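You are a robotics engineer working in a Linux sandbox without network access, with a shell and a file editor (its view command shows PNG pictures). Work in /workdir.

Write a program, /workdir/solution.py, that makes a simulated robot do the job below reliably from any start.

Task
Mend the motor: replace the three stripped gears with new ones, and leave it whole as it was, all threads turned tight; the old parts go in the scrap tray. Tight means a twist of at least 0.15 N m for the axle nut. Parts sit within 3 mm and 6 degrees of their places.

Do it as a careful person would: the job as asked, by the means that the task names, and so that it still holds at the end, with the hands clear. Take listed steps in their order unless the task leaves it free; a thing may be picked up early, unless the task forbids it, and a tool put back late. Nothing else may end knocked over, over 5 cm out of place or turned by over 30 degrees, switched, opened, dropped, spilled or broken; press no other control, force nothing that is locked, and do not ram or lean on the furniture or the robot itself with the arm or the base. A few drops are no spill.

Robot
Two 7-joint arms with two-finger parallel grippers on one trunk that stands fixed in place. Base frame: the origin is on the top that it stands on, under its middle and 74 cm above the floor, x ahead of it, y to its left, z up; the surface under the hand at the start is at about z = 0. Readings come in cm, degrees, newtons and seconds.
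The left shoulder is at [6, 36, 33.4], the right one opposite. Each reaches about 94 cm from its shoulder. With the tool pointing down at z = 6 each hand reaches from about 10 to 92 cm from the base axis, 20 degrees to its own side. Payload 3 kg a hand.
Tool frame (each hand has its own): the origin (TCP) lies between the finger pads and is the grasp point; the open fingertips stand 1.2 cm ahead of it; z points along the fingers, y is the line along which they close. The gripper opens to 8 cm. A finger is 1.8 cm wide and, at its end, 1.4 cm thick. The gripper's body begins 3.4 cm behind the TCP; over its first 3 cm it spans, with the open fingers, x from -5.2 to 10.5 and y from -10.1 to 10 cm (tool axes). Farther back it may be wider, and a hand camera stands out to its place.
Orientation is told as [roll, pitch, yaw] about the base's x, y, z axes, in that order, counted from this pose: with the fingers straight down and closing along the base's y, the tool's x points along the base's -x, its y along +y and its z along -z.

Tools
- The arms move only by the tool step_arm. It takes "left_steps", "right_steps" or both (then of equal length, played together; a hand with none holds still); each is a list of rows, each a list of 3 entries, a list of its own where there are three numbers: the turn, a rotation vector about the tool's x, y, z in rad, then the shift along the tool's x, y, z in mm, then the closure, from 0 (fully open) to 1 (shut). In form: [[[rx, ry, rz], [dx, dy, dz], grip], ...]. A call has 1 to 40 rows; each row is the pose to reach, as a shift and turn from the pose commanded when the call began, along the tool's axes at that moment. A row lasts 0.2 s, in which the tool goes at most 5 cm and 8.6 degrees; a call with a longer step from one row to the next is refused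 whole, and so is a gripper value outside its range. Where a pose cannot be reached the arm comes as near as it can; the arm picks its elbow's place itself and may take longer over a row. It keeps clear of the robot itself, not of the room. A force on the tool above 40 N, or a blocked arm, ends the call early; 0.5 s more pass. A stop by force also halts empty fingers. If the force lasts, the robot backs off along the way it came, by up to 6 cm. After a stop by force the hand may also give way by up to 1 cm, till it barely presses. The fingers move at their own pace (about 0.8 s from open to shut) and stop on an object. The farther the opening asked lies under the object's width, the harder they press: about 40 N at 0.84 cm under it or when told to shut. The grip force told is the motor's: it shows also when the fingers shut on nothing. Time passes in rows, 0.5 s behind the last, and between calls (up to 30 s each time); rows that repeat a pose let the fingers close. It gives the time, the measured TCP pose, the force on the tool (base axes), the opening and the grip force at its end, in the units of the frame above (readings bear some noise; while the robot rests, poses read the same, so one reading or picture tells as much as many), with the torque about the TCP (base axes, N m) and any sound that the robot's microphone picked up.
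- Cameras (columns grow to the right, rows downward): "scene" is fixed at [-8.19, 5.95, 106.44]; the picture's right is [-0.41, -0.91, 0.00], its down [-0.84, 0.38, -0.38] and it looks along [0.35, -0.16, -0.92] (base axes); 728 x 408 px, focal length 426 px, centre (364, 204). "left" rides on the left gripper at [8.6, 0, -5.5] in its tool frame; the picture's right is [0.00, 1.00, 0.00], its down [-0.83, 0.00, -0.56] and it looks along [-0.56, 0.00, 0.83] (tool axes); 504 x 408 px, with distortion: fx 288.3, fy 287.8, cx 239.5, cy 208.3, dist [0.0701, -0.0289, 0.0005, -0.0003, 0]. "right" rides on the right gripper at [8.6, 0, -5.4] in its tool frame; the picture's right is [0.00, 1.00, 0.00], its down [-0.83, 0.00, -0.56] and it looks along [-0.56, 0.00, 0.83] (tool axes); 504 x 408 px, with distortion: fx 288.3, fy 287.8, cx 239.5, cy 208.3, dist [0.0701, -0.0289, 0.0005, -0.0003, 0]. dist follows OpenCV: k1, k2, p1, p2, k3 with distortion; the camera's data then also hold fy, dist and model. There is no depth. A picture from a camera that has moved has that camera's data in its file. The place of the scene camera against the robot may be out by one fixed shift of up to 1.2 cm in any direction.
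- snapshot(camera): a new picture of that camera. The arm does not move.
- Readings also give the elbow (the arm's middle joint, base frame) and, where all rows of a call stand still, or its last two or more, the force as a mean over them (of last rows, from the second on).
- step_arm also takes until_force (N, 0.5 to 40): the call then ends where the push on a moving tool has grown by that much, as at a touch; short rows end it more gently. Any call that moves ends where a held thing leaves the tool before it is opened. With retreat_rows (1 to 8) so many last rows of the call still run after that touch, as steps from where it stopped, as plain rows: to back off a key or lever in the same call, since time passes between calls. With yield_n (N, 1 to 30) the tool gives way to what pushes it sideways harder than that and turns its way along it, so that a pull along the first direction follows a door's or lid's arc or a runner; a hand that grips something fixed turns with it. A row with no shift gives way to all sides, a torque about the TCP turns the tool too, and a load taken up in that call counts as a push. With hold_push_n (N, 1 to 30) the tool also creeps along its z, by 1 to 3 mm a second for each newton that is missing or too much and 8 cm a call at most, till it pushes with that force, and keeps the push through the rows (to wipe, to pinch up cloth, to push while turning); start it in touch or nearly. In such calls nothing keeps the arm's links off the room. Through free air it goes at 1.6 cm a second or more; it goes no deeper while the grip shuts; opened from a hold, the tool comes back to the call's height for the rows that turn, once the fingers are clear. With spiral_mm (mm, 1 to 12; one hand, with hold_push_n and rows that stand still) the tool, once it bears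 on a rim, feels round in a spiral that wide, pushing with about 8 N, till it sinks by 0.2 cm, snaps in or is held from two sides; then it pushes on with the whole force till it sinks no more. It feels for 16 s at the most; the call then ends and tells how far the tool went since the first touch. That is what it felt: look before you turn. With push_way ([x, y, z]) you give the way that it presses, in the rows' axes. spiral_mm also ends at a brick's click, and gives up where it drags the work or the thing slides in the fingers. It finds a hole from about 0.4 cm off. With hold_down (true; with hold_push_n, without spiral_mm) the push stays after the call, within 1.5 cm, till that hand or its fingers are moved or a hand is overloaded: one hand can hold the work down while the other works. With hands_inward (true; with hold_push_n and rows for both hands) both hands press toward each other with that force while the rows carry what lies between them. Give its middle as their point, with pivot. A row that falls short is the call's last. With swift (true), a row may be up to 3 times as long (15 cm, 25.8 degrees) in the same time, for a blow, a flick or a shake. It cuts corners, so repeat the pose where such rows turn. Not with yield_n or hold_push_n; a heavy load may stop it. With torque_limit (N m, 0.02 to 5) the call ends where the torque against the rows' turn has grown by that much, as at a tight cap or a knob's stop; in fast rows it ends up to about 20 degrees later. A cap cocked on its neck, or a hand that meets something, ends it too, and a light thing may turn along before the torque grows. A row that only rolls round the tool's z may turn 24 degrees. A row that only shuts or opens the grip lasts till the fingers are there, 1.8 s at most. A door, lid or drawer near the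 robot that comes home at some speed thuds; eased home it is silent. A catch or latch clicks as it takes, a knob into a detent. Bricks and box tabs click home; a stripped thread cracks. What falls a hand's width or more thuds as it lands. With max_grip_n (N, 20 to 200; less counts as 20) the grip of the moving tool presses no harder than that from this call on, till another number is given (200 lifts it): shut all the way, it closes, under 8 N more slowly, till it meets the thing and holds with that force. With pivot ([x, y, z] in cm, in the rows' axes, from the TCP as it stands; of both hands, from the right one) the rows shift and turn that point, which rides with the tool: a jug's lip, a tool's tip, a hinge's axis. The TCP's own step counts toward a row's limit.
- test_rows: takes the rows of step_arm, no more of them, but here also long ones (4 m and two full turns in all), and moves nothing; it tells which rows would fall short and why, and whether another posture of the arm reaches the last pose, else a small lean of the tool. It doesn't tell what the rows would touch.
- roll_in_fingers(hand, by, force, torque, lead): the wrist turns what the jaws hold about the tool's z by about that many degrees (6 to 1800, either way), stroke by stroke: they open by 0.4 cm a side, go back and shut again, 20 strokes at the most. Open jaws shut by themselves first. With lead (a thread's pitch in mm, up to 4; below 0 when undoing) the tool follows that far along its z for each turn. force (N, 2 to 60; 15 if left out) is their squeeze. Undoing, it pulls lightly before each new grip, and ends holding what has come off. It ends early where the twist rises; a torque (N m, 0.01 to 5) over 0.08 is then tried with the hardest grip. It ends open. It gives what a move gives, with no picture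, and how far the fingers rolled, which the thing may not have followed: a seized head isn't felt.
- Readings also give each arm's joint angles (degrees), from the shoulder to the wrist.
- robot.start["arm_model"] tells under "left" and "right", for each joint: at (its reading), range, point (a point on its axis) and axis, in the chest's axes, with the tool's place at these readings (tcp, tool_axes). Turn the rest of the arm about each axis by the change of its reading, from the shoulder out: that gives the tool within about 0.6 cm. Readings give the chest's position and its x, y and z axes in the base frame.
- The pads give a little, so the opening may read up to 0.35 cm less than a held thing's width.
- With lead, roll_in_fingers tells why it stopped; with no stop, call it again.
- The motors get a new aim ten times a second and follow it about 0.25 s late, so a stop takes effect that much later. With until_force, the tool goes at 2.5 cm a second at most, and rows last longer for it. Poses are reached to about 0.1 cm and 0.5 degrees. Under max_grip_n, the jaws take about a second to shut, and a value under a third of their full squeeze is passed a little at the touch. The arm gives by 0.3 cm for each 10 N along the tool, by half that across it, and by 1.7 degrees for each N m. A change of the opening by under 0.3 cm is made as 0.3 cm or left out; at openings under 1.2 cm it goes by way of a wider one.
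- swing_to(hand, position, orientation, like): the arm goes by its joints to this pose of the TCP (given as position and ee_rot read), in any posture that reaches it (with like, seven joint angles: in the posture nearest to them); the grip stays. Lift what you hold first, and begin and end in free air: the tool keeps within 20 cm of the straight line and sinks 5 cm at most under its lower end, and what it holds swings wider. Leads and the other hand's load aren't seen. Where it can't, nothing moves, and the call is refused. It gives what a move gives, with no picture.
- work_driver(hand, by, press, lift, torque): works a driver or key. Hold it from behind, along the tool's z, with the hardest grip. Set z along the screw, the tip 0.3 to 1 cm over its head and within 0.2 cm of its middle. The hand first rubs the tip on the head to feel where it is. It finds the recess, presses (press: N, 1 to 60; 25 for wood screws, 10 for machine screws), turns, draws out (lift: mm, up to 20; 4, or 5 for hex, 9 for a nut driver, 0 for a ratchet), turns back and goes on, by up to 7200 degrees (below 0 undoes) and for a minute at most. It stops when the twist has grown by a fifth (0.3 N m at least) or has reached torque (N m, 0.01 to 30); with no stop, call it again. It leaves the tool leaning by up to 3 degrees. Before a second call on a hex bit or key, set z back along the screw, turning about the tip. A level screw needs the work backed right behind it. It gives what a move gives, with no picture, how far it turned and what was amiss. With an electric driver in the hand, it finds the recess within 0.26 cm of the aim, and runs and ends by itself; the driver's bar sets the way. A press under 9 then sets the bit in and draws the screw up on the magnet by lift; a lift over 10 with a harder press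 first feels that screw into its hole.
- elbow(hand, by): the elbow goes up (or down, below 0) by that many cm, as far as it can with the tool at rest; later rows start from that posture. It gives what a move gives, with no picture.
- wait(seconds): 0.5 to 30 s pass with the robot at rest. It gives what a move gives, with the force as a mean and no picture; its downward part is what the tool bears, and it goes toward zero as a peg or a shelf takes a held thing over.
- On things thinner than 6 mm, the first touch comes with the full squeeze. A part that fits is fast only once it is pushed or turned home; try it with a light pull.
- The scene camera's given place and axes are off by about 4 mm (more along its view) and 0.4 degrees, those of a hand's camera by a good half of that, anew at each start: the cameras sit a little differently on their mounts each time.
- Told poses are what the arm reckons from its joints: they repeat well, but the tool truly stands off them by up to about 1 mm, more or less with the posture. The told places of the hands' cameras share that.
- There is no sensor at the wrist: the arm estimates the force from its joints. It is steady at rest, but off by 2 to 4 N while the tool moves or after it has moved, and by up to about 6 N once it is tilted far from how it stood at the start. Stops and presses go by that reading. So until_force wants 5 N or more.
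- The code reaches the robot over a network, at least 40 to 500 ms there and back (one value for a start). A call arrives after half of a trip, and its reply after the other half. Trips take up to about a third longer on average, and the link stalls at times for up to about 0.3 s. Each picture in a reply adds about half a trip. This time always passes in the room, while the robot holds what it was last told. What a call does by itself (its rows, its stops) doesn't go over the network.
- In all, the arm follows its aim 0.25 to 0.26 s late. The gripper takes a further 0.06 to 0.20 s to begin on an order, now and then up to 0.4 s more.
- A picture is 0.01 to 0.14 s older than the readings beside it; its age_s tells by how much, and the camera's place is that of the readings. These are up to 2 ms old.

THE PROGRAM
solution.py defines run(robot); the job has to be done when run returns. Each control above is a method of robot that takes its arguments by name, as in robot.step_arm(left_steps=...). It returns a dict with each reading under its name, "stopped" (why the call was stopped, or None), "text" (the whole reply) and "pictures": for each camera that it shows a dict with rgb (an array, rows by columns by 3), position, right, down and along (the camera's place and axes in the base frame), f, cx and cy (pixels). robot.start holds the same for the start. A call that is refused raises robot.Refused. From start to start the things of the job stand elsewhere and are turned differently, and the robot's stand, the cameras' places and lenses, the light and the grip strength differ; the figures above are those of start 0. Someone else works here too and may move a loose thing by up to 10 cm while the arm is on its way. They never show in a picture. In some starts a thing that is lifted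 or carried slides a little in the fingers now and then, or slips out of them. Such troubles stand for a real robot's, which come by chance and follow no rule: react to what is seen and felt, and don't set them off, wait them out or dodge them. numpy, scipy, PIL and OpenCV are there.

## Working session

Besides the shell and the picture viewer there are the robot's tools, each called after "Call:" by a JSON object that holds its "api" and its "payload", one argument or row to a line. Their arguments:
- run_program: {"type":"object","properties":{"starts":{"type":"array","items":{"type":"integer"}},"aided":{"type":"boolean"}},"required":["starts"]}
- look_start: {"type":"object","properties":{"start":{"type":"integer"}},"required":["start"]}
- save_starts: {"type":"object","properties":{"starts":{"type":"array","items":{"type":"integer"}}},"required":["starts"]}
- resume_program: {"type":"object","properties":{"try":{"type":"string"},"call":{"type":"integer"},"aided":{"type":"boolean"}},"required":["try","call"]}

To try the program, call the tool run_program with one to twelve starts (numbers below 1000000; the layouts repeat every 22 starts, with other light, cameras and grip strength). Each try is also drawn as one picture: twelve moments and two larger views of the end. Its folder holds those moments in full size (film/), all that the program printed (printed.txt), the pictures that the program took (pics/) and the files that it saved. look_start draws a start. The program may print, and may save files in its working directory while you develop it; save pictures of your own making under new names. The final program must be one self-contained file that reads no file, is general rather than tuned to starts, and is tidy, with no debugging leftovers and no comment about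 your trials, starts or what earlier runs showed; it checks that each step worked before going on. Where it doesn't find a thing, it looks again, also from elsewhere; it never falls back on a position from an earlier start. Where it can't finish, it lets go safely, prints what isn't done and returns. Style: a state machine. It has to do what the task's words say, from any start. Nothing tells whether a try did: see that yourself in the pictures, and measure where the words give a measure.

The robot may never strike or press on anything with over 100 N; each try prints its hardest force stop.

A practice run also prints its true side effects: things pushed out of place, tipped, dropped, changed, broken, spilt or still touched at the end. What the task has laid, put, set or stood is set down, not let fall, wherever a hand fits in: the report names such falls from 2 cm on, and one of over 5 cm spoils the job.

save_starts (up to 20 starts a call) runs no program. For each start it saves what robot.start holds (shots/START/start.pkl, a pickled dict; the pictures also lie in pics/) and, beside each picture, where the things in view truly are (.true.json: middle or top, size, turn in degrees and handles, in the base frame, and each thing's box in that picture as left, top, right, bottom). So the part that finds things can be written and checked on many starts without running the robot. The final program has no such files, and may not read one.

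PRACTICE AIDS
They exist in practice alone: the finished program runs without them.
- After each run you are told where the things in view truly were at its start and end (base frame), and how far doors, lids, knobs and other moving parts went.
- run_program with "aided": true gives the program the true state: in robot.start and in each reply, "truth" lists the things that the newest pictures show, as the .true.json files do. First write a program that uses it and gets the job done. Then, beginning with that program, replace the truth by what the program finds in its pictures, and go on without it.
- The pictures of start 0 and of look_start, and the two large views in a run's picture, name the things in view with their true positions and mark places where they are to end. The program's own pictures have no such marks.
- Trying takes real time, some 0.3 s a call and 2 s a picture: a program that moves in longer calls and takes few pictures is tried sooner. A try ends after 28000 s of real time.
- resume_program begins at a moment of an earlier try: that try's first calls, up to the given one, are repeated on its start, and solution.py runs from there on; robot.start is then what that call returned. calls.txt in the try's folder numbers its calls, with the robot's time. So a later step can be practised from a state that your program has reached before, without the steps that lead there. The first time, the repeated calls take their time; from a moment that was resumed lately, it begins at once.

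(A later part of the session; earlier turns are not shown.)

```bash
cd /workdir && cat src/c_eyes.py
```

```text
# ---------------------------------------------------------------- edge models

def circle(radius, z, centre=(0, 0), count=None):
    """Points on an edge, each with the edge's direction there."""
    count = count or int(np.clip(24 * radius, 16, 90))
    angles = np.arange(count) * 360 / count
    return np.c_[centre + radius * heading(angles), np.full(count, z), heading(angles + 90), np.zeros(count)]


def segment(start, end, count):
    start, change = np.array(start, float), np.subtract(end, start)
    points = start + np.outer((np.arange(count) + 0.5) / count, change)
    return np.c_[points, np.tile(change / np.linalg.norm(change), (count, 1))]


def around(count, *edges):
    """The edges, mirrored about the x axis and repeated evenly round the z axis."""
    edges = np.vstack(edges)
    edges = np.vstack([edges, edges * [1, -1, 1, 1, -1, 1]]).reshape(-1, 3)
    turns = Rotation.from_euler('z', np.arange(count) * 360 / count, degrees=True).as_matrix()
    return np.vstack([(edges @ turn.T).reshape(-1, 6) for turn in turns])


def rectangle(corners, count):
    return np.vstack([segment(a, b, count) for a, b in zip(corners, np.roll(corners, 1, 0))])


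def shell_rims():
    return [circle(6.94, 5.52), circle(6.11, 6.27), circle(5.91, SHELL_DECK), circle(1.71, 8.0),
            around(18, circle(0.15, 5.52, (6.56, 0), 8)[:4])]


class Shape:
    """What a thing looks like: its edges, the colour of a face, the cylinders that hide edges,
    the likeness that is enough to know it by, its rough outline where that differs,
    and how far it may take on the colours of what it mirrors."""

    def __init__(self, edges, period, colour, face, solids=(), enough=0.35, rough=None, sheen=0.0):
        self.edges, self.period, self.solids, self.enough = np.vstack(edges), period, solids, enough
        self.colour, self.face, self.sheen = colour, face[:, :3], sheen
        self.radius = distance(self.edges, [0, 0]).max()
        self.rough = Shape(rough, 0, colour, face, solids, enough=0.65) if rough else self


def gear_shape(colour):
    bearing_rings = [circle(radius, 1.2, count=24) for radius in (0.4, 0.61, 0.93, 1.1)]
    teeth = around(GEAR_TEETH, segment([1.88, 0.13, 1.2], [2.15, 0.06, 1.2], 2))
    return Shape([*bearing_rings, teeth], TOOTH, colour, circle(1.5, 1.2, count=8), [(1.8, 0, 1.12)],
                 rough=[circle(1.98, 1.2, count=32), circle(1.02, 1.2, count=32)])


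SHELL_SOLIDS = ((6.05, 0, 6.25), (6.85, 5.25, 5.4), (1.62, 6, 7.9))
HEX_CORNER, HEX_FLAT = np.array([1.12, 0]), 0.97 * heading(30)
SHAPES = {
    NUT: Shape([circle(0.63, 1.2, count=24), circle(1.25, 0.23),
                around(6, segment([*HEX_CORNER, 1.2], [*HEX_FLAT, 1.2], 3), segment([*HEX_CORNER, 0.26], [*HEX_CORNER, 1.2], 2),
                       segment([*HEX_CORNER, 0.26], [*HEX_FLAT, 0.26], 2))],
               60, 'grey', circle(0.8, 1.2, count=8), [(0.88, 0, 1.12)], enough=0.3),
    SPACER: Shape([circle(1.09, 1.3), circle(0.65, 1.3, count=24), circle(1.09, 0)],
                  0, 'red', circle(0.87, 1.3, count=8), [(1.07, 0, 1.22)], enough=0.5),
    SHELL: Shape([*shell_rims(), circle(0.62, 8.0)], 20, 'grey', circle(4, 6.5, count=8), SHELL_SOLIDS),
    PLATE: Shape([circle(1.45, 1.4), circle(0.65, 1.4, count=24),
                  around(3, circle(0.89, 0.27, (PIN_CIRCLE, 0), 20)[:5], circle(0.45, 0.27, (PIN_CIRCLE, 0), 12)[:6],
                         segment([1.1, 1.31, 0.27], [3.45, 0.89, 0.27], 8))],
                 120, 'grey', circle(1.05, 1.4, count=8), [(1.43, 0, 1.32)]),
    OLD_GEAR: gear_shape('orange'),
    NEW_GEAR: gear_shape('grey')}


def all_round(kind, underside, solids):
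    """A part's shape with the edges of its underside too."""
    shape = SHAPES[kind]
    inside = np.c_[shape.face[:, :2], np.full(len(shape.face), kind.height / 2)]
    return Shape([shape.edges, *underside], shape.period, shape.colour, inside, solids, enough=0.3, sheen=0.9 * (kind is NUT))


GEAR_UNDERSIDE = [SHAPES[NEW_GEAR].edges * [1, 1, 0, 1, 1, 1]]
ALL_ROUND = {
    NUT: all_round(NUT, [circle(1.25, 0), circle(0.63, 0, count=24)], [(0.88, 0.08, 1.12), (1.15, 0.05, 0.18)]),
    SPACER: all_round(SPACER, [circle(0.65, 0, count=24)], [(1.05, 0.08, 1.22)]),
    SHELL: all_round(SHELL, [], SHELL_SOLIDS),
    PLATE: all_round(PLATE, [circle(0.65, 0, count=24)], [(1.4, 0.08, 1.32)]),
    OLD_GEAR: all_round(OLD_GEAR, GEAR_UNDERSIDE, [(2.1, 0.08, 1.1)]),
    NEW_GEAR: all_round(NEW_GEAR, GEAR_UNDERSIDE, [(2.1, 0.08, 1.1)])}
CLOSED_MOTOR = Shape([*shell_rims(), circle(1.07, 8.0), circle(1.25, 9.45)], 20, 'grey', circle(4, 6.5, count=8),
                     SHELL_SOLIDS + ((1.03, 8, 9.3), (1.2, 9.35, 9.42), (0.9, 9.3, 10.45), (0.55, 10, 10.8)))
CORNERS = np.array([[1, 1], [1, -1], [-1, -1], [-1, 1]])
TRAY = Shape([rectangle(np.c_[CORNERS * TRAY_SIZE / 2, np.full(4, TRAY_RIM)], 20)], 180, 'red',
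             np.vstack([rectangle(np.c_[CORNERS * (TRAY_SIZE / 2 - 0.6), np.full(4, TRAY_RIM)], 4), circle(5.5, 3, count=8)]),
             enough=0.5)
LEAFLET = Shape([rectangle([[x, y * LEAFLET_WIDTH / 2, LEAFLET_SLOPE * x]
                            for x, y in (CORNERS + [1, 0]) * [LEAFLET_HEIGHT / LEAFLET_SLOPE / 2, 1]], 20)],
                360, 'grey', segment([3, -18, 3 * LEAFLET_SLOPE], [3, 18, 3 * LEAFLET_SLOPE], 8))


# ---------------------------------------------------------------- pictures

def sample(image, pixels):
    flat = pixels.reshape(-1, 2).astype(np.float32)
    padded = np.resize(flat, (len(flat) // 1000 + 1, 1000, 2))
    values = cv2.remap(image, padded, None, cv2.INTER_LINEAR, borderMode=cv2.BORDER_REPLICATE)
    return values.reshape(-1, *image.shape[2:])[:len(flat)].reshape(pixels.shape[:-1] + image.shape[2:])


def edge_field(image, blur):
    """For each pixel, a vector at twice the gradient's angle, of length near 1 on a clear edge."""
    smooth = cv2.GaussianBlur(image, (0, 0), blur)
    level = cv2.GaussianBlur(image.mean(2), (0, 0), 2 * blur)[..., None] + 25
    across, down = (cv2.Sobel(smooth, cv2.CV_32F, *order) * blur / (8 * level) for order in ((1, 0), (0, 1)))
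    field = np.dstack([(across ** 2 - down ** 2).mean(2), 2 * (across * down).mean(2)])
    return field / (np.linalg.norm(field, axis=2, keepdims=True) + 0.03 ** 2)


def colour_maps(image):
    """Where the picture shows each of the colours that tell the things apart."""
    red, green, blue = np.moveaxis(np.log(cv2.GaussianBlur(image, (0, 0), 0.8) + 3), -1, 0)
    warmth, greenness = red - green, green - (red + blue) / 2
    table = (greenness > 0.075) & (warmth < 0.02)
    maps = {'table': table, 'red': warmth > 0.55, 'orange': (warmth > 0.15) & (warmth < 0.65),
            'grey': ~table & (abs(warmth - 0.03) < 0.2)}
    return {name: where.astype(np.float32) for name, where in maps.items()}


class View:
    """A picture from a hand's camera."""

    def __init__(self, arm):
        picture = arm.robot.snapshot(camera=arm.name)['pictures'][arm.name]
        self.arm, self.hand, self.yaw, self.opening = arm, frame(arm.pose), arm.pose[5], arm.width
        self.image = picture['rgb'].astype(np.float32)
        self.told = np.eye(4)
        self.told[:3, :3] = np.transpose([picture[key] for key in ('right', 'down', 'along')])
        self.told[:3, 3] = carried(self.hand, arm.camera_place)
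        self.focus = np.array([picture['f'], picture.get('fy', picture['f'])])
        self.centre = np.array([picture['cx'], picture['cy']])
        self.lens = picture.get('dist', np.zeros(5))
        self.colours, self.fields = colour_maps(self.image / self.colour_cast()), {}

    def colour_cast(self):
        """The gains of red, green and blue, as the open fingers have shown them in this camera's pictures."""
        if self.opening > FULL_OPENING - 1:
            links = [[-0.9, side * (self.opening / 2 + 0.35 + 0.55 * z), z] for side in (-1, 1) for z in (1.0, 1.3, 1.6)]
            greys = sample(self.image, self.pixels(carried(self.hand, np.array(links)))) + 1
            self.arm.greys += list(greys / greys[:, 1:2])
        return np.median(self.arm.greys, 0)

    @property
    def camera(self):
        return self.told @ frame(self.arm.mount)

    def pixels(self, points):
        camera = self.camera
        seen = (points - camera[:3, 3]) @ camera[:3, :3]
        x, y = np.moveaxis(np.clip(seen[..., :2] / np.maximum(seen[..., 2:], 0.1), -1.2, 1.2), -1, 0)
        k1, k2, p1, p2, k3 = self.lens
        r2 = x * x + y * y
        gain = 1 + r2 * (k1 + r2 * (k2 + r2 * k3))
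        return self.centre + self.focus * np.stack([x * gain + 2 * p1 * x * y + p2 * (r2 + 2 * x * x),
                                                    y * gain + 2 * p2 * x * y + p1 * (r2 + 2 * y * y)], -1)

    def scale(self, point):
        """Pixels to the cm at that point."""
        return self.focus[0] / np.linalg.norm(point[:3] - self.camera[:3, 3])

    def within(self, pixels, border=3):
        return np.all((pixels > border) & (pixels < np.array(self.image.shape[1::-1]) - 1 - border), -1)

    def shows(self, points, solids=()):
        """Which points lie in the picture and behind neither the fingers nor a (pose, cylinder)."""
        eye = self.camera[:3, 3]
        in_hand = carried(np.linalg.inv(self.hand), np.vstack([eye, points]))
        depth = np.linspace(-1.2, 3.3, 16)
        share = (depth - in_hand[0, 2]) / np.minimum(in_hand[1:, 2:] - in_hand[0, 2], -0.01)
        x, y = (in_hand[0, k] + share * (in_hand[1:, k, None] - in_hand[0, k]) for k in (0, 1))
        flare = np.maximum(depth - 0.8, 0)
        outward = abs(y) - self.opening / 2
        hidden = ((share < 1) & (abs(x) < 1.05 + 0.2 * flare) & (outward > 0.3 * flare - 0.15)
                  & (outward < 1.6 + 0.9 * flare)).any(1)
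        rays = (eye - points) / np.linalg.norm(eye - points, axis=1, keepdims=True)
        for pose, (radius, bottom, top) in solids:
            along = points[:, None] + rays[:, None] * np.geomspace(0.12, 14, 40)[:, None]
            inside = carried(np.linalg.inv(frame(pose)), along)
            hidden |= ((distance(inside, [0, 0]) < radius) & (inside[..., 2] > bottom) & (inside[..., 2] < top)).any(1)
        return self.within(self.pixels(points)) & ~hidden

    def visible(self, shape, pose, solids=()):
        own = [(pose, solid) for solid in shape.solids]
        return shape.edges[self.shows(carried(frame(pose), shape.edges[:, :3]), own + list(solids))]

    def coloured(self, colour, points):
        pixels = self.pixels(points)
        return np.where(self.within(pixels), sample(self.colours[colour], pixels), 0.4)

    def tint(self, shape, face):
        """How well the colour at the points of a face suits the shape, up to 1."""
        return shape.sheen + (1 - shape.sheen) * self.coloured(shape.colour, face).mean(-1)

    def trace(self, edges, pose, shifts=0.0):
        """The edges' pixels and normals in the picture."""
        matrix = frame(pose)
        points = carried(matrix, edges[:, :3]) + shifts
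        pixels = self.pixels(points)
        tangents = self.pixels(points + 0.01 * edges[:, 3:] @ matrix[:3, :3].T) - pixels
        normals = tangents[..., ::-1] * [1, -1]
        return pixels, normals / (np.linalg.norm(normals, axis=-1, keepdims=True) + 1e-9)

    def match(self, edges, pose, shifts=0.0, blur=1.0):
        """How well the edges lie on the picture's, up to 1, for each shift of the pose."""
        if blur not in self.fields:
            self.fields[blur] = edge_field(self.image, blur)
        pixels, normals = self.trace(edges, pose, shifts)
        field, (x, y) = sample(self.fields[blur], pixels), np.moveaxis(normals, -1, 0)
        agreement = (field[..., 0] * (x * x - y * y) + field[..., 1] * 2 * x * y) * self.within(pixels)
        return agreement.sum(-1) / max(len(edges), 1)

    def nearest_edges(self, pixels, normals, reach):
        """How far along each normal the picture's edge lies, and how clear it is."""
        steps = np.arange(-reach - 2, reach + 2.1, 0.5)
        lines = pixels[:, None] + steps[:, None] * normals[:, None]
        sideways = normals[:, None, ::-1] * [1, -1]
        colours = sum(sample(self.image, lines + k * sideways) for k in (-0.7, 0, 0.7)) / 3
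        slopes = np.linalg.norm(ndimage.gaussian_filter1d(colours, 1.3, axis=1, order=1), axis=2)
        peaks = (slopes >= np.roll(slopes, 1, 1)) & (slopes >= np.roll(slopes, -1, 1)) & (abs(steps) <= reach)
        clarity = peaks * slopes / (slopes + 0.04 * (colours.mean((1, 2))[:, None] + 25))
        best = np.clip((clarity * np.exp(-0.5 * (steps / reach) ** 2)).argmax(1), 1, len(steps) - 2)
        before, peak, after = (slopes[np.arange(len(best)), best + k] for k in (-1, 0, 1))
        offsets = steps[best] + 0.25 * (after - before) / np.maximum(2 * peak - before - after, 1e-3)
        return offsets, clarity[np.arange(len(best)), best] ** 2


# ---------------------------------------------------------------- fitting models to pictures

LYING = (1, 1, 0.005, 0.05, 0.05, 3)     # spreads of x, y, z, roll, pitch and yaw
HELD = (1, 1, 0.2, 3, 3, 3)
TUMBLED = (1, 1, 1, 15, 15, 15)
MOUNT_SPREAD = (0.25, 0.25, 0.5, 0.3, 0.3, 0.3)


def refine(views, shape, pose, spread, solids=(), reaches=(3, 2, 2, 1.5), with_mount=False):
    """Moves a model onto the pictures' edges, within the given spread of each of its six numbers.
    With with_mount, the camera's place on its mount is found along with it."""
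    arm = views[0].arm
    spread = np.r_[spread, MOUNT_SPREAD if with_mount else ()]
    values = np.r_[pose, arm.mount]
    expected = np.r_[pose, np.zeros(6)][:len(spread)]
    seen = [view.visible(shape, pose, solids) for view in views]

    def traces(values):
        arm.mount = values[6:]
        return [view.trace(edges, values[:6]) for view, edges in zip(views, seen)]

    if min(map(len, seen)) < 10:
        return pose
    for reach in reaches:
        now = traces(values)
        offsets, clarity = np.hstack([view.nearest_edges(*trace, reach) for view, trace in zip(views, now)])
        pixels, normals = np.concatenate(now, 1)
        slopes = np.transpose([((np.concatenate(traces(values + 0.01 * unit), 1)[0] - pixels) * normals).sum(1) * 100
                               for unit in np.eye(12)[:len(spread)]]) * spread
        change, away = np.zeros(len(spread)), (values[:len(spread)] - expected) / spread
        for _ in range(5):
            weights = clarity / (1 + ((offsets - slopes @ change) / (0.3 * reach)) ** 2)
            change = np.linalg.solve(slopes.T * weights @ slopes + np.eye(len(spread)), slopes.T * weights @ offsets - away)
        values[:len(spread)] += change * spread
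    arm.mount = values[6:]
    return values[:6]


def level_shifts(reach, step):
    steps = step * np.arange(-(reach // step), reach // step + 1)
    return np.stack(np.meshgrid(steps, steps, [0]), -1).reshape(-1, 1, 3)


def likeness(view, shape, pose, solids=()):
    """How well the model lies on the picture, up to 1."""
    edges = view.visible(shape, pose, solids)
    face = carried(frame(pose), shape.face)
    face = face[view.shows(face, solids)]
    if not len(edges) or not len(face):
        return 0.0
    return view.match(edges, pose) * view.tint(shape, face) * min(1.0, 2 * len(edges) / len(shape.edges))


def uniqueness(view, shape, pose, solids=()):
    """The likeness, less what is left of it when the model slides off, as it could along a straight edge."""
    slides = circle(shape.radius, 0, count=120)[:, None, :3]
    return likeness(view, shape, pose, solids) - 0.7 * view.match(view.visible(shape, pose, solids), pose, slides).max()


def candidates(view, shape, guess, reach, turn, blur):
    """Poses at the guess's height where the shape's colour and blurred edges are, the best first."""
    face = carried(frame(guess), shape.face)
    shifts = level_shifts(reach, blur / view.scale(guess))
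    shifts = shifts[view.coloured(shape.colour, face + shifts).mean(1) > 0.45]
    shifts = shifts[view.shows(face.mean(0) + shifts[:, 0]) | (distance(shifts[:, 0], [0, 0]) < 1)]
    if not len(shifts):
        return []
    edges = shape.edges[np.linspace(0, len(shape.edges) - 1, 48).astype(int)]
    turn = min(turn, shape.period / 2)
    poses = [turned(guess, by) for by in np.arange(-turn, turn + 0.1, 4.5)]
    scores = np.array([view.match(edges, pose, shifts, blur)
                       * view.coloured(shape.colour, carried(frame(pose), shape.face) + shifts).mean(1) for pose in poses])
    found, best = [], scores.max(0)
    while len(found) < 8 and best.max() > max(0.1, 0.5 * scores.max()):
        k = best.argmax()
        found.append(poses[scores[:, k].argmax()] + np.r_[shifts[k, 0], 0, 0, 0])
        best[distance(shifts[:, 0], shifts[k, 0]) < 0.3 * shape.radius] = 0
    return found


def nudged(view, shape, pose, solids):
    """The best pose within a few pixels, at any turn of a finely repeating shape."""
    edges, scale = view.visible(shape, pose, solids), view.scale(pose)
    shifts = level_shifts(3.3 / scale, 0.8 / scale)
    turn = shape.period / 2 if shape.period <= 20 else 3
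    poses = [turned(pose, by) for by in np.arange(-turn, turn + 0.01, np.degrees(1.2 / (shape.radius * scale)))]
    scores = np.array([view.match(edges, option, shifts) for option in poses])
    k, n = np.unravel_index(scores.argmax(), scores.shape)
    return poses[k] + np.r_[shifts[n, 0], 0, 0, 0]


def locate(view, shape, guess, reach, solids=(), turn=180.0, spread=LYING):
    """The (likeness, pose) of what looks like the shape within reach of a guess, the best first."""
    blur = max(1.4, round(shape.radius * view.scale(guess) / 25, 1))
    found = []
    for pose in candidates(view, shape.rough, guess, reach, turn, blur):
        pose = refine([view], shape.rough, pose, spread, solids, reaches=(2 * blur, blur + 1))
        fine = shape if view.scale(pose) > 10 else shape.rough
        pose = refine([view], fine, nudged(view, fine, pose, solids), spread, solids, reaches=(2, 1.5))
        score = likeness(view, fine, pose, solids)
        if score > fine.enough:
            found.append((score, pose))
    return distinct(found, shape.radius)


def distinct(found, apart):
    found = sorted(found, key=lambda entry: -entry[0])
    return [(score, pose) for k, (score, pose) in enumerate(found)
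            if all(distance(pose, better) > apart for _, better in found[:k])]


def fit_mount(views, shape, guess, depth):
    """Fits a thing's pose and the camera's mount, beginning with the camera so far ahead of its told place."""
    arm = views[0].arm
    arm.mount = np.array([0, 0, depth, 0, 0, 0])
    places, shifts = [], level_shifts(0.5, 0.05)
    for view in views:
        found = candidates(view, shape, guess, 2.5, 0, blur=3.0) or [guess]
        scores = view.match(view.visible(shape, found[0])[::2], found[0], shifts, blur=2.0)
        places += list(found[0][:2] + shifts[scores.argmax(), 0, :2])
    turns = np.vstack([np.c_[np.eye(2), view.hand[:2, :2]] for view in views])
    place, offset = np.linalg.lstsq(turns, places, rcond=None)[0].reshape(2, 2)
    arm.mount[:3] -= (views[0].hand[:3, :2] @ offset) @ views[0].told[:3, :3]
    pose = refine(views, shape, np.r_[place, guess[2:]], LYING, reaches=(5, 4, 3), with_mount=True)
    return sum(likeness(view, shape, pose) for view in views), pose, arm.mount


def calibrate(views, shape, guess):
    """Finds how the camera sits on its mount from views of one thing from several sides, and gives its pose."""
    fits = [fit_mount(views, shape, guess, depth) for depth in np.linspace(-1.05, 1.05, 7)]
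    _, pose, views[0].arm.mount = max(fits, key=lambda fit: fit[0])
    pose = max((turned(pose, by) for by in np.arange(0, shape.period, 0.5)),
               key=lambda option: sum(likeness(view, shape, option) for view in views))
    return refine(views, shape, pose, LYING, with_mount=True)


def in_fingers(view, kind, guess):
    """The pose of a held part, which may have slid or tipped in the fingers; None if it isn't there."""
    shape = SHAPES[kind]
    found = [hit for sunk in (0, 0.35, 0.7) for hit in locate(view, shape, raised(guess, -sunk), 0.6, spread=HELD)]
    if not found:
        return None
    pose = max(found, key=lambda entry: entry[0])[1]
    if kind is SHELL:
        pose[5] = guess[5] + wrap(pose[5] - guess[5], shape.period)
    if abs(pose[2] - guess[2]) > 0.15 or np.linalg.norm(pose[3:5] - guess[3:5]) > 2.5:
        return pose
    return refine([view], shape, np.r_[pose[:2], guess[2:5], pose[5]], LYING)


def on_post(view, kind, home, solids):
    """The pose of a part that is on its axle or pin, at any height; None if it isn't there."""
    found = []
    for z in np.arange(kind.seat, kind.entry + 0.5, 0.5):
        for score, pose in locate(view, SHAPES[kind], at_height(home, z), 0.4, solids):
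            ray = pose[:3] + [0, 0, kind.height] - view.camera[:3, 3]
            pose[:3] += ray * ((home - pose)[:2] @ ray[:2]) / (ray[:2] @ ray[:2])
            if distance(pose, home) < 0.3 and abs(pose[2] - z) < 0.6:
                found.append((score, pose))
    return max(found, key=lambda entry: entry[0])[1] if found else None


def patches(view, kind, guess, reach):
    """The (contrast, place) of patches of a part's size and colour, at the guess's height, the best first."""
    shifts = level_shifts(reach, 0.25 * kind.radius)
    shifts = shifts[view.within(view.pixels(guess[:3] + shifts[:, 0]))]
    inner, outer = (view.coloured(SHAPES[kind].colour, guess[:3] + circle(share * kind.radius, 0, count=12)[:, :3] + shifts).mean(1)
                    for share in (0.6, 1.7))
    contrast = inner - outer
    found = [(contrast[k], guess[:3] + shifts[k, 0]) for k in np.argsort(-contrast)[:150] if contrast[k] > 0.45]
    return [hit for hit in distinct(found, kind.radius) if view.shows(hit[1][None])[0]]


def tray_floor_round(view, place):
    """Whether the view shows the tray's floor round a gear at that place."""
    ring = circle(2.8, TRAY_FLOOR, place[:2])[:, :3]
    ring = ring[view.shows(ring)]
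    return (view.coloured('red', ring) - 2 * view.coloured('table', ring)).sum() > 0.25 * len(ring)


def slants(kind):
    """The angles from the upright near which a part may come to rest."""
    return (0, 20, 40, 65, 90) if kind.reversible else (0, 20, 45, 107, 180) if kind is NUT else (0, 20)


def attitudes(kind, middle, tip):
    """Poses with the given middle that cover the ways in which a part may lie at that slant."""
    for way in np.linspace(0, 360, 1 + int(20 * np.sin(np.radians(tip)) ** 0.7), endpoint=False):
        for spin in {NUT: (0, 30), PLATE: range(0, 120, 15)}.get(kind, (0,)):
            turn = Rotation.from_euler('ZXZ', [way, tip, spin], degrees=True)
            yield np.r_[middle - turn.apply([0, 0, kind.height / 2]), turn.as_euler('xyz', degrees=True)]


def tumbled(views, kind, middle, solids=(), toward=None):
    """The likeness and pose of a part that lies any way up near a point, from several views of it.
    It may also lie some way along the line from there toward the camera that saw the point."""
    shape, step = ALL_ROUND[kind], max(0.2, 0.07 * kind.radius)
    span = step * np.arange(-7, 8)
    shifts = np.stack(np.meshgrid(span, span, span if toward is None else np.arange(span[0], 3.5, step)), -1).reshape(-1, 1, 3)
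    if toward is not None:
        shifts[..., :2] += shifts[..., 2:] * (toward - middle)[:2] / (toward - middle)[2]
        shifts = shifts[middle[2] + shifts[:, 0, 2] > 0.3]
    blur = round(step * views[0].scale(middle) * 0.6, 1)

    def best_shifted(pose):
        colour = np.mean([view.tint(shape, carried(frame(pose), shape.face) + shifts) for view in views], 0)
        resting = abs(kind.lowest(pose) + shifts[:, 0, 2] - middle[2] + kind.height / 2) < step
        likely = np.argsort(-colour - 0.5 * resting)[:1100]
        seen = [view.visible(shape, pose, solids) for view in views]
        scores = colour[likely] * sum(view.match(edges[::1 + len(edges) // 50], pose, shifts[likely], blur)
                                      for view, edges in zip(views, seen))
        return -scores.max(), pose + np.r_[shifts[likely[scores.argmax()], 0], 0, 0, 0]

    starts = [pose for tip in slants(kind)
              for pose in cheapest_first(map(best_shifted, attitudes(kind, middle, tip)))[:3 if tip < 90 else 6]]
    found = []
    for pose in [pose_at(middle, middle[2] - kind.height / 2), *starts]:
        pose = refine(views, shape, pose, TUMBLED, solids, reaches=(2 * blur, 3, 3))
        spun = [pose_of(frame(pose) @ frame(pose_at([0, 0], 0, spin))) for spin in np.linspace(0, shape.period, 9)]
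        pose = max(spun, key=lambda option: sum(likeness(view, shape, option, solids) for view in views))
        pose = refine(views, shape, pose, TUMBLED, solids, reaches=(3, 2, 1.5))
        found.append((np.mean([uniqueness(view, shape, pose, solids) for view in views]), pose))
    score, pose = max(found, key=lambda entry: entry[0])
    if kind.reversible and slant(frame(pose)) > 90:
        pose = pose_of(frame(pose) @ frame(np.array([0, 0, kind.height, 180, 0, 0])))
    return score, pose


def lettering(view, shell):
    """The fine light marks on the shell's top, by radius and by degree of the shell's own angle."""
    radii, angles = np.meshgrid(np.arange(2.6, 5.6, 0.1), np.arange(360), indexing='ij')
    points = carried(frame(shell), np.dstack([radii[..., None] * heading(angles), np.full(radii.shape, SHELL_DECK)]))
    grey = sample(view.image.mean(2), view.pixels(points))
    marks = np.clip(cv2.morphologyEx(np.log(grey + 10), cv2.MORPH_TOPHAT, np.ones((5, 5))) - 0.15, 0, 0.3)
    seen = view.shows(points.reshape(-1, 3), [(shell, (2.0, 6, 8.3)), (shell, (1.5, 8, 11.2))]).reshape(radii.shape)
    return ndimage.gaussian_filter(marks * seen, 1.5, mode=('nearest', 'wrap'))


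def by_lettering(view, shell, known):
    """The shell's pose with the one of its eighteen like yaws at which the lettering lies as known."""
    marks = lettering(view, shell)
    return turned(shell, max(range(-180, 180, 20), key=lambda by: (np.roll(marks, -by, 1) * known).sum()))


class Bench:
    """The bare table, as far as some pictures show it."""
    CORNER, CELLS = np.array([-10, -100]), (110, 200)

    def __init__(self, views):
        cells = np.indices(self.CELLS).reshape(2, -1).T
        points = np.c_[cells + self.CORNER, np.zeros(len(cells))]
        bare = np.any([view.coloured('table', points) > 0.5 for view in views], 0).reshape(self.CELLS)
        bare = ndimage.binary_opening(bare, iterations=2)
        self.map = ndimage.distance_transform_edt(bare) - ndimage.distance_transform_edt(~bare)
        self.far_edge = np.median([np.nonzero(line)[0].max() for line in bare.T if line.any()]) + self.CORNER[0]

    def room(self, points):
        cells = np.clip(np.round(points[..., :2] - self.CORNER).astype(int), 0, np.array(self.CELLS) - 1)
        return self.map[cells[..., 0], cells[..., 1]]

    def clutter(self, points):
        """The gap to whatever covers the table, taken to be twice as high as it is far from bare table."""
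        return self.room(points) + 0.5 * points[..., 2]

    def wall(self, points):
        return self.far_edge - points[..., 0]
```

```bash
cd /workdir && sed -n 1,420p src/d_job.py
```

```text
# ---------------------------------------------------------------- the job

CRUISE = AXLE_TOP + 3.3      # height of the TCP that clears the axle with a small part in hand
LOOKOUT = 40.0               # height of the TCP for a wide view
HOVER = 6.0                  # of the TCP over a grip, for the last look
TRAY_HOVER = 12.0            # likewise over the tray, to see all of it
PATIENCE = 14                # setbacks, searches and second tries in one move before the job is given up
NUT_TORQUE = 0.3             # N m
MOST_TWIST = 70              # of the upper arm, past which raising the elbow no longer takes it back
FAR_OUT = 50                 # distance from the shoulder past which the forearm reaches over other things
LEANS = (-19, 45)            # the range of the hand's pitch with the fingertips at the table


@dataclass(eq=False)
class Part:
    kind: Kind
    pin: int = None             # which of the three pins a gear belongs on
    home: np.ndarray = None     # its pose in the motor
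    pose: np.ndarray = None     # where it was last known to be
    in_motor: bool = True
    fallen: bool = False        # whether it came to lie there by a slip

    @property
    def upright(self):
        return slant(frame(self.pose)) < 1


def grip_pose(kind, pose, yaw, lean):
    """The hand's pose on an upright part."""
    height = kind.grip_height + (0 if kind.lean else 0.25 * abs(np.sin(np.radians(lean))))
    return pose_at(pose[:2] + (0.12 * heading(yaw) if kind.lean else 0), pose[2] + height, yaw, lean)


class Job:
    """A state machine: each state is a method that returns the next one."""

    def __init__(self, robot):
        self.robot = robot
        self.arms = {name: Arm(robot, name) for name in SIDES}
        self.arm = self.arms['left']
        self.nut, self.spacer, self.shell, self.plate = (Part(kind) for kind in (NUT, SPACER, SHELL, PLATE))
        self.old = [Part(OLD_GEAR, pin) for pin in range(3)]
        self.new = [Part(NEW_GEAR, pin, in_motor=False) for pin in range(3)]
        covers = [self.nut, self.spacer, self.shell, self.plate]
        self.parts = covers + self.old + self.new
        self.moves = ([(part, self.set_aside) for part in covers] + [(part, self.scrap) for part in self.old]
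                      + [(part, self.fit) for part in self.new + covers[::-1]])
        self.axle = self.leaflet = self.tray = self.pegs = self.bench = self.lettering = self.shell_spot = None
        self.held = None        # the frame of the held part, seen from the hand
        self.grip = None        # the hand's pose for the coming grasp
        self.goal = None        # of the last travel
        self.setbacks, self.failed_goals = 0, []
        self.unchecked = list(self.old)

    def run(self):
        state = self.find_motor
        while state:
            state = self.attempt(state) if self.setbacks <= PATIENCE else self.give_up()

    def attempt(self, state):
        print('STATE', state.__name__, self.moves[0][0].kind.name if self.moves else '')  # dev
        try:
            return state()
        except (Setback, self.robot.Refused) as setback:
            print(f'{state.__name__}: {setback}')
            if isinstance(setback, Slipped) and self.held is not None:
                self.part.pose, self.held = pose_of(frame(self.arm.pose) @ self.held), None
                self.part.in_motor, self.part.fallen = False, True
            elif self.goal is not None:
                self.failed_goals.append(self.goal)
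            self.setbacks += 1
            return self.recover

    @property
    def part(self):
        return self.moves[0][0] if self.moves else None

    @property
    def destination(self):
        return self.moves[0][1]

    def move_done(self):
        self.moves.pop(0)
        self.setbacks, self.failed_goals = 0, []
        return self.next_move

    # ------------------------------------------------ getting about

    def obstacles(self):
        """For each known thing but the part in work, a function that gives the gap to it."""
        things = [post([2, 0], 6, 12), post([-1, 0], 3, 90)]
        things += [post(xy, radius, top) for xy in SHOULDERS.values() for radius, top in ((10.6, 14), (9.8, 45))]
        if self.bench is not None:
            things += [self.bench.wall, board_slab(self.pegs)]
        if self.leaflet is not None:
            things.append(leaflet_wedge(self.leaflet))
        if self.tray is not None:
            things.append(tray_walls(self.tray))
        if self.axle is not None:
            things += [post(self.axle, 7, SHELL.seat + SHELL_DECK - 0.3 if self.shell.in_motor else OLD_GEAR.seat - 0.3),
                       post(self.axle, 1.7, AXLE_TOP)]
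        for part in self.parts:
            if part is not self.part and part.pose is not None:
                kind, z = part.kind, part.pose[2]
                things += [post(part.pose, kind.radius, z + min(kind.height, SHELL_DECK) - 0.3), post(part.pose, 1.1, z + kind.height)]
        return things

    def gaps(self, points, poses):
        """The least gap to each obstacle as the hand, with these points on it, goes through the poses."""
        poses = np.atleast_2d(poses)
        placed = riding(points, poses)
        gaps = [gap(placed).min() for gap in [table_top, *self.obstacles()]]
        if self.leaflet is not None:
            gaps.append(leaflet_wedge(self.leaflet)(forearm_points(self.arm, poses)).min())
        return np.array(gaps)

    def clutter_gap(self, points, pose):
        placed = np.hstack([riding(points, pose[None]), forearm_points(self.arm, pose[None])])
        return self.bench.clutter(placed).min()

    def outline(self):
        """Points on the hand and on what it holds."""
        points = hand_points(max(self.arm.width, self.arm.opening))
        return points if self.held is None else np.vstack([points, carried(self.held, self.part.kind.rims())])

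    def exposure(self, line):
        """For how far along a line the held part, if it slipped, would fall on or against the leaflet."""
        if self.held is None:
            return 0.0
        track = np.array(line)[:, :3] * [1, 1, 0]
        near = 1 - leaflet_wedge(self.leaflet)(track[1:]) / (self.part.kind.radius + 6)
        return distance(track[1:], track[:-1]) @ np.clip(near, 0, 1)

    def routes(self, goal):
        """Clear ways to a pose, the best first: up, across by one corner at most, and down."""
        start, points = self.arm.pose, self.outline()
        wanted = np.minimum(2.5, self.gaps(points, [start, goal]) - 0.15)
        across = bearing(goal - start) + 90
        sides = (0, 180) if distance(start, goal) > 15 else range(0, 360, 60)
        asides = [np.zeros(2)] + [by * heading(across + side) for by in (4, 8, 13) for side in sides]
        options = []
        for height, aside in product(max(start[2], goal[2]) + np.array([0, 3, 6, 9, 12, 16, 20, 26]), asides):
            corners = start, (start + goal) / 2 + np.r_[aside, 0, 0, 0, 0], goal
            path = [*[self.arm.drawn_in(at_height(corner, height)) for corner in corners], goal]
            line = line_through([start, *path], step=1.5, turn=8)
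            cost = height + 0.3 * np.linalg.norm(aside) + 3 * cramp(self.arm, line) + 0.6 * self.exposure(line)
            options.append((cost, (path, line)))
        return (path for path, line in cheapest_first(options) if np.all(self.gaps(points, line) >= wanted))

    def way_to(self, goals, above):
        """The first of the goals that the arm can reach, and a path to so far above it.
        Goals like those that have led to a setback come last."""
        def failures(goal):
            return sum(np.all(abs(wrap(goal - failed)) < [2.5, 2.5, 2.5, 10, 10, 35]) for failed in self.failed_goals)
        for goal in sorted(goals, key=failures):
            for path in islice(self.routes(raised(goal, above(goal) if callable(above) else above)), 3):
                if self.arm.can_follow([*path, goal]):
                    return goal, path
        raise Setback('no way leads there')

    def travel(self, goals, above):
        """Goes to so far above one of the goals and returns that goal.
        Far out, the arm does not go down with its elbow rolled over, since the forearm would hang low."""
        arm, step = self.arm, 3.5 if self.held is None else 2.5
        if self.held is None and arm.twist > MOST_TWIST:
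            arm.untwist()
        elif 12 < arm.twist <= MOST_TWIST:
            arm.raise_elbow()
        for untwisted in (False, True):
            self.goal, path = self.way_to(goals, above)
            if distance(self.goal, arm.shoulder) < FAR_OUT:
                break
            arm.move(*path[:-1], step=step)
            path = path[-1:]
            if arm.twist <= MOST_TWIST:
                break
            if untwisted:
                raise Setback('the elbow rolls over on the way')
            print('ROLLED OVER', arm.joints)  # dev
            arm.untwist()
        arm.move(*path, step=step)
        return self.goal

    def look_from(self, xy, yaw, z=LOOKOUT):
        self.travel([pose_at(xy, z, option) for option in self.arm.yaws(np.array(xy), yaw)], 0)
        return View(self.arm)

    def viewpoints(self, point, aways, earlier=()):
        """The hand's poses that show a point from so far away and from another side than the earlier views, the best first."""
        arm, points, costs = self.arm, self.outline(), []
        yaws = [yaw for yaw in arm.yaws(point, 0, 30) if all(abs(wrap(yaw - other)) > 55 for other in earlier)]
        for away, lean, yaw, aside in product(aways, (0, 25), yaws, np.array([[0, 0], [-0.6, 0], [0, 0.5], [0, -0.5]])):
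            pose = pose_at([0, 0], 0, yaw, lean)
            pose[:3] = point - carried(frame(pose), np.r_[away * aside + [0.5, 0], -away])
            if self.gaps(points, pose).min() > 2:
                sight = np.linspace(carried(frame(pose), arm.camera_place), point, 60)
                sight = sight[np.linalg.norm(sight - point, axis=1) > 1.2]
                blocked = min(gap(sight).min() for gap in self.obstacles()) < -0.1
                effort = lean / 5 + abs(yaw - arm.pose[5]) / 40 + 3 * cramp(arm, pose)
                costs.append((away + effort + 6 * aside.any() + 20 * blocked, pose))
        return cheapest_first(costs)

    def look_at(self, point, aways, earlier=()):
        self.travel(self.viewpoints(point, aways, earlier)[:10], 0)
        return View(self.arm)

    def ranked(self, poses, points, handicap=lambda pose: 0):
        """The poses with enough room for the hand on its way down, the most comfortable first."""
        costs = []
        for pose in poses:
            line = [raised(pose, by) for by in np.linspace(0, HOVER, 4)]
            room = self.gaps(points, line).min()
            if room > 0.3:
                crowded = max(0, 1 - self.clutter_gap(points, pose)) if self.bench.room(pose) > 0 else 0
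                twist = abs(pose[5] - self.arm.easy_yaw(pose))
                cost = 4 * max(0, 2.5 - room) + crowded + 2 * cramp(self.arm, line) + twist / 120 + abs(pose[4]) / 6
                costs.append((cost + handicap(pose), pose))
        return cheapest_first(costs)

    def motor_grips(self, part):
        """The hand's poses on a part that sits in the motor, the best first."""
        kind, home = part.kind, part.home
        if part.pin is not None:
            wishes = [bearing(home[:2] - self.axle) + off for off in (0, 10, -10, 20, -20)]
        elif kind is PLATE:
            wishes = sorted(wrap(home[5] + 60 + np.array([0, 120, 240])), key=abs)
        else:
            wishes = -self.arm.side * np.array([120, 150, 180, 90])
        return [grip_pose(kind, home, yaw, kind.lean) for wish in wishes for yaw in self.arm.yaws(home, wish)]

    def bench_grips(self, part):
        """The hand's poses on a loose part, the best first."""
        kind, pose = part.kind, part.pose
        if not part.upright:
            return self.righting_grips(part)
        if kind is PLATE:
            yaws = self.arm.yaws(pose, pose[5] + 60, 120)
        elif kind is SHELL:
            yaws = [yaw for grip in self.motor_grips(part) for yaw in self.arm.yaws(pose, pose[5] + grip[5] - part.home[5])]
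        else:
            yaws = self.arm.yaws(pose, pose[5], 60 if kind is NUT else 15)
        points = hand_points(kind.width + 1.4)
        usual, leaning = ([grip_pose(kind, pose, yaw, lean) for lean in leans for yaw in yaws]
                          for leans in ([kind.lean], [lean for lean in (0, 15, 30, *LEANS) if abs(lean - kind.lean) > 5]))
        askew = [turned(grip, by) for grip in usual + leaning for by in (-15, 15)] if kind is NUT else []
        return [grip for grips in (usual, leaning, askew) for grip in self.ranked(grips, points)[:10]]

    def righting_grips(self, part):
        """The hand's poses on a part that has tipped, first those from which a turn of the wrist brings it nearest to upright."""
        kind, matrix = part.kind, frame(part.pose)
        place = carried(matrix, np.array([0, 0, kind.grip_height if slant(matrix) < 45 else kind.height / 2]))
        place[2] = max(place[2], max(kind.lowest(part.pose), 0) + 1.5)
        pitches = np.array([frame(pose_at(place, 0, 0, pitch))[2, :3] for pitch in np.linspace(*LEANS, 33)])

        def handicap(grip):
            up = matrix[:3, 2] @ frame(grip)[:3, :3]
            return np.degrees(np.arccos(np.clip(pitches @ up, -1, 1)).min()) / 2 + 20 * abs(up[1])

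        grips = [pose_at(place, place[2] + 0.004 * abs(lean), yaw, lean)
                 for lean in (0, 15, 30, *LEANS) for yaw in self.arm.yaws(place, bearing(matrix[:3, 2]), 15)]
        return self.ranked(grips, hand_points(kind.width + 1.8), handicap)[:25]

    def parking(self, part):
        """Spots on the bare table for a part, each with a yaw of the hand, the best first."""
        arm, kind = self.arm, part.kind
        spots = np.stack(np.meshgrid(np.arange(20, 70, 2.0), np.arange(-70, 71, 2.0), [0.5]), -1).reshape(-1, 3)
        around = np.min([gap(spots) for gap in [self.bench.room, *self.obstacles()]], 0) - kind.radius
        if self.shell.in_motor and part is not self.shell:
            around = np.minimum(around, distance(spots, self.shell_spot) - SHELL.radius - kind.radius - 1)
        usable = (around > 1.2) & (abs(distance(spots, arm.shoulder) - 45) < 17)
        points, found = hand_points(kind.width + 1.4), []
        for spot, free in zip(spots[usable], around[usable]):
            cost = distance(spot, self.axle) + 1.5 * max(0, 17 - leaflet_wedge(self.leaflet)(spot)) + max(0, 5 - free)
            for turn in (-60, -30, 0, 30, 60) if kind.lean else (0, 45, 90):
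                hand = grip_pose(kind, pose_at(spot, 0), bearing(spot[:2] - arm.shoulder) - arm.side * turn, kind.lean)
                room = min(free, self.gaps(points, hand)[1:].min(), self.clutter_gap(points, hand) + 0.5)
                if room > 1:
                    found.append((cost + 6 * max(0, 3 - room) + 3 * cramp(arm, hand), (spot[:2], hand[5])))
        return cheapest_first(found)

    # ------------------------------------------------ seeing

    def seek(self, what, shape, guess, reach, lookouts, count=1, turn=180.0):
        """Looks from one place after another till that many of a thing are seen."""
        for xy, yaw in lookouts:
            view = self.look_from(xy, yaw)
            found = locate(view, shape, guess, reach, turn=turn)
            if len(found) >= count:
                return view, [pose for _, pose in found[:count]]
        raise Setback(f'{what} not found')

    def may_be(self, view, part, point):
        """Whether what the view shows at a point is neither another part nor a picture on the leaflet."""
        for other in self.parts:
            if other is not part and other.pose is not None and other.kind is not SHELL and (other.kind is part.kind or not other.in_motor):
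                gap = np.linalg.norm(view.pixels(other.kind.middle(other.pose)) - view.pixels(point)) / view.scale(point)
                if gap < np.clip(0.8 * other.kind.radius, 1.2, 1.7):
                    return False
        return point[2] > 0 and leaflet_wedge(self.leaflet)(np.linspace(point, view.camera[:3, 3])).min() > -0.5

    def in_the_open(self, kind, point):
        """Whether nothing but bare table is near a part at that point."""
        return min(gap(point) for gap in [self.bench.room, *self.obstacles()]) > kind.radius + 0.5

    def may_rest(self, kind, pose):
        """Whether a part at that pose is neither inside something nor in the air."""
        middle, lowest = kind.middle(pose), kind.lowest(pose)
        inside = kind not in (SHELL, PLATE) and min(gap(middle) for gap in self.obstacles()) < 0.25
        return lowest > -0.6 and not inside and not (lowest > 0.7 and self.in_the_open(kind, middle))

    def sightings(self, view, part, guess, reach):
        """The poses at which the view shows the part lying loose and upright, the likeliest first."""
        found = [pose for _, pose in locate(view, SHAPES[part.kind], pose_at(guess, guess[2]), reach)
                 if self.may_be(view, part, part.kind.middle(pose))]
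        return [by_lettering(view, pose, self.lettering) for pose in found] if part.kind is SHELL else found

    def clues(self, view, part):
        """Points where the view shows something like the part, on any surface it may have fallen on, the best first."""
        kind, here = part.kind, self.arm.pose
        tops = [SHELL.seat + SHELL_DECK] if self.shell.in_motor else [OLD_GEAR.seat, SUN_TOP, PIN_TOP]
        low = [(here, 0, 24), *[(peg, BOARD_TOP, 3.8) for peg in self.pegs]]
        high = [(peg, PEG_SEAT, 2) for peg in self.pegs] + [(self.axle, z, 7) for z in tops]
        if not self.shell.in_motor and part is not self.shell:
            high.append((self.shell.pose, SHELL_DECK, 6))
        found = [(1 + score, kind.middle(pose)) for xy, z, reach in low + high if distance(xy, here) < 24 + reach
                 for score, pose in locate(view, SHAPES[kind], pose_at(xy, z), reach)]
        if kind not in (SHELL, PLATE):
            found += [hit for xy, z, reach in low for hit in patches(view, kind, pose_at(xy, z + kind.height / 2), reach)
                      if z or self.bench.room(hit[1]) > -1 or self.in_tray(hit[1])]
        return [point for _, point in distinct(found, 1.2) if self.may_be(view, part, point)]

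    def examine(self, part, point, seen_from):
        """Looks closely from two sides. The pose of the part, however it lies near the point, or None."""
        kind, views = part.kind, []
        for _ in range(2):
            try:
                views.append(self.look_at(point, kind.height / 2 + np.array([6, 9, 12, 17, 23]), [view.yaw for view in views]))
            except Setback:
                if not views:
                    return None
                views.append(seen_from)
        score, pose = tumbled(views, kind, point, [self.axle_solid], toward=seen_from.camera[:3, 3])
        print('  . EXAMINE', point, score, pose)  # dev
        middle = kind.middle(pose)
        alone = self.in_the_open(kind, middle)
        if (score < ALL_ROUND[kind].enough * (0.7 if alone else 1) or not self.may_rest(kind, pose)
                or not all(self.may_be(view, part, middle) for view in views)):
            return None
        if slant(frame(pose)) < (30 if alone else 12 if kind is NUT else 5):
            pose = pose_at(middle, 0.0 if alone else max(0.0, middle[2] - kind.height / 2), pose[5])
        return by_lettering(views[1], pose, self.lettering) if kind is SHELL else pose

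    def in_tray(self, point):
        along, across, z = local(self.tray, point[:3])
        return abs(along) < TRAY_SIZE[0] / 2 - 0.8 and abs(across) < TRAY_SIZE[1] / 2 - 0.8 and z < TRAY_RIM

    @property
    def axle_solid(self):
        return pose_at(self.axle, 0), (0.65, SUN_TOP, AXLE_TOP)

    def seen_in_motor(self, part, view=None):
        """The pose of a part on its axle or pin, or None."""
        view = view or View(self.arm)
        pose = on_post(view, part.kind, part.home, [self.axle_solid])
        return by_lettering(view, pose, self.lettering) if part.kind is SHELL and pose is not None else pose

    def sits(self, part, pose):
        period = 360 if part.kind is SHELL else SHAPES[part.kind].period
        return (abs(pose[2] - part.kind.seat) < 0.28
                and (part.kind not in (SHELL, PLATE) or abs(wrap(pose[5] - part.home[5], period)) < 4))

    def measure_held(self):
        if slant(self.held) > 50:
            return
        kind, hand, view = self.part.kind, frame(self.arm.pose), View(self.arm)
        guess = pose_of(hand @ self.held)
        seen = in_fingers(view, kind, guess)
        if seen is None:
            score, seen = tumbled([view], kind, kind.middle(guess))
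            print('TUMBLED IN HAND', score, seen)  # dev
            if score < 0.75 * ALL_ROUND[kind].enough:
                raise Setback('the part is not seen in the fingers')
        print('  . HELD', pose_of(self.held), pose_of(np.linalg.inv(hand) @ frame(seen)))  # dev
        self.held = np.linalg.inv(hand) @ frame(seen)

    # ------------------------------------------------ states: getting to know the bench

    def find_motor(self):
        if self.axle is None:
            self.arms['right'].rest()
            self.arm.move(at_height(self.arm.pose, LOOKOUT), pose_at([38, 0], LOOKOUT, -60))
        lookouts = [([26, 0], 180), ([30, 15], 180), ([30, -15], 180), ([30, 0], 0)]
        _, (motor,) = self.seek('motor', CLOSED_MOTOR, pose_at([24, 0], SHELL.seat), 30, lookouts)
        self.axle = motor[:2]
        if distance(self.axle, self.arm.shoulder) < 31:
            self.arm.move(pose_at([40, 10], LOOKOUT, 0))
            self.arm.rest()
            self.arm = self.arms['right']
            self.arm.move(pose_at([40, -20], LOOKOUT + 4, 0), pose_at([36, 0], LOOKOUT, 0))
        return self.survey

    def survey(self):
        """Finds the things round the motor, then the motor's exact place together with the camera's."""
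        side, axle = self.arm.side, self.axle
        behind = [(axle + [13, aside], 180) for aside in (0, 12, -12)]
        wide, _ = self.seek('new gears', SHAPES[NEW_GEAR], pose_at(axle + [8, 0], PEG_SEAT), 40, behind, count=3)
        ahead = [(axle + [14, aside], 0) for aside in (0, 8, -8)]
        front, (self.leaflet,) = self.seek('leaflet', LEAFLET, pose_at(axle + [20, 0], 0), 14, ahead, turn=27)
        beside = self.look_from(axle + [24, 38 * side], 0)
        close = [self.look_from(axle, yaw * side + 5 * self.setbacks, z) for yaw, z in ((-30, 23), (-210, 23), (-120, CRUISE))]
        home = calibrate(close, CLOSED_MOTOR, pose_at(axle, SHELL.seat))
        home = refine([*close, wide], CLOSED_MOTOR, home, LYING, with_mount=True)
        if min(likeness(view, CLOSED_MOTOR, home) for view in close) < 0.4:
            raise Setback('the pictures of the motor do not agree')
        self.axle, self.lettering = home[:2], sum(lettering(view, home) for view in close)
        for part in (self.nut, self.spacer, self.shell):
            part.home = part.pose = at_height(home, part.kind.seat)

        gears = [pose for _, pose in locate(wide, SHAPES[NEW_GEAR], pose_at(axle + [8, 0], PEG_SEAT), 40)]
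        for part, pose in zip(self.new, sorted(gears[:3], key=lambda gear: distance(gear, axle))):
```

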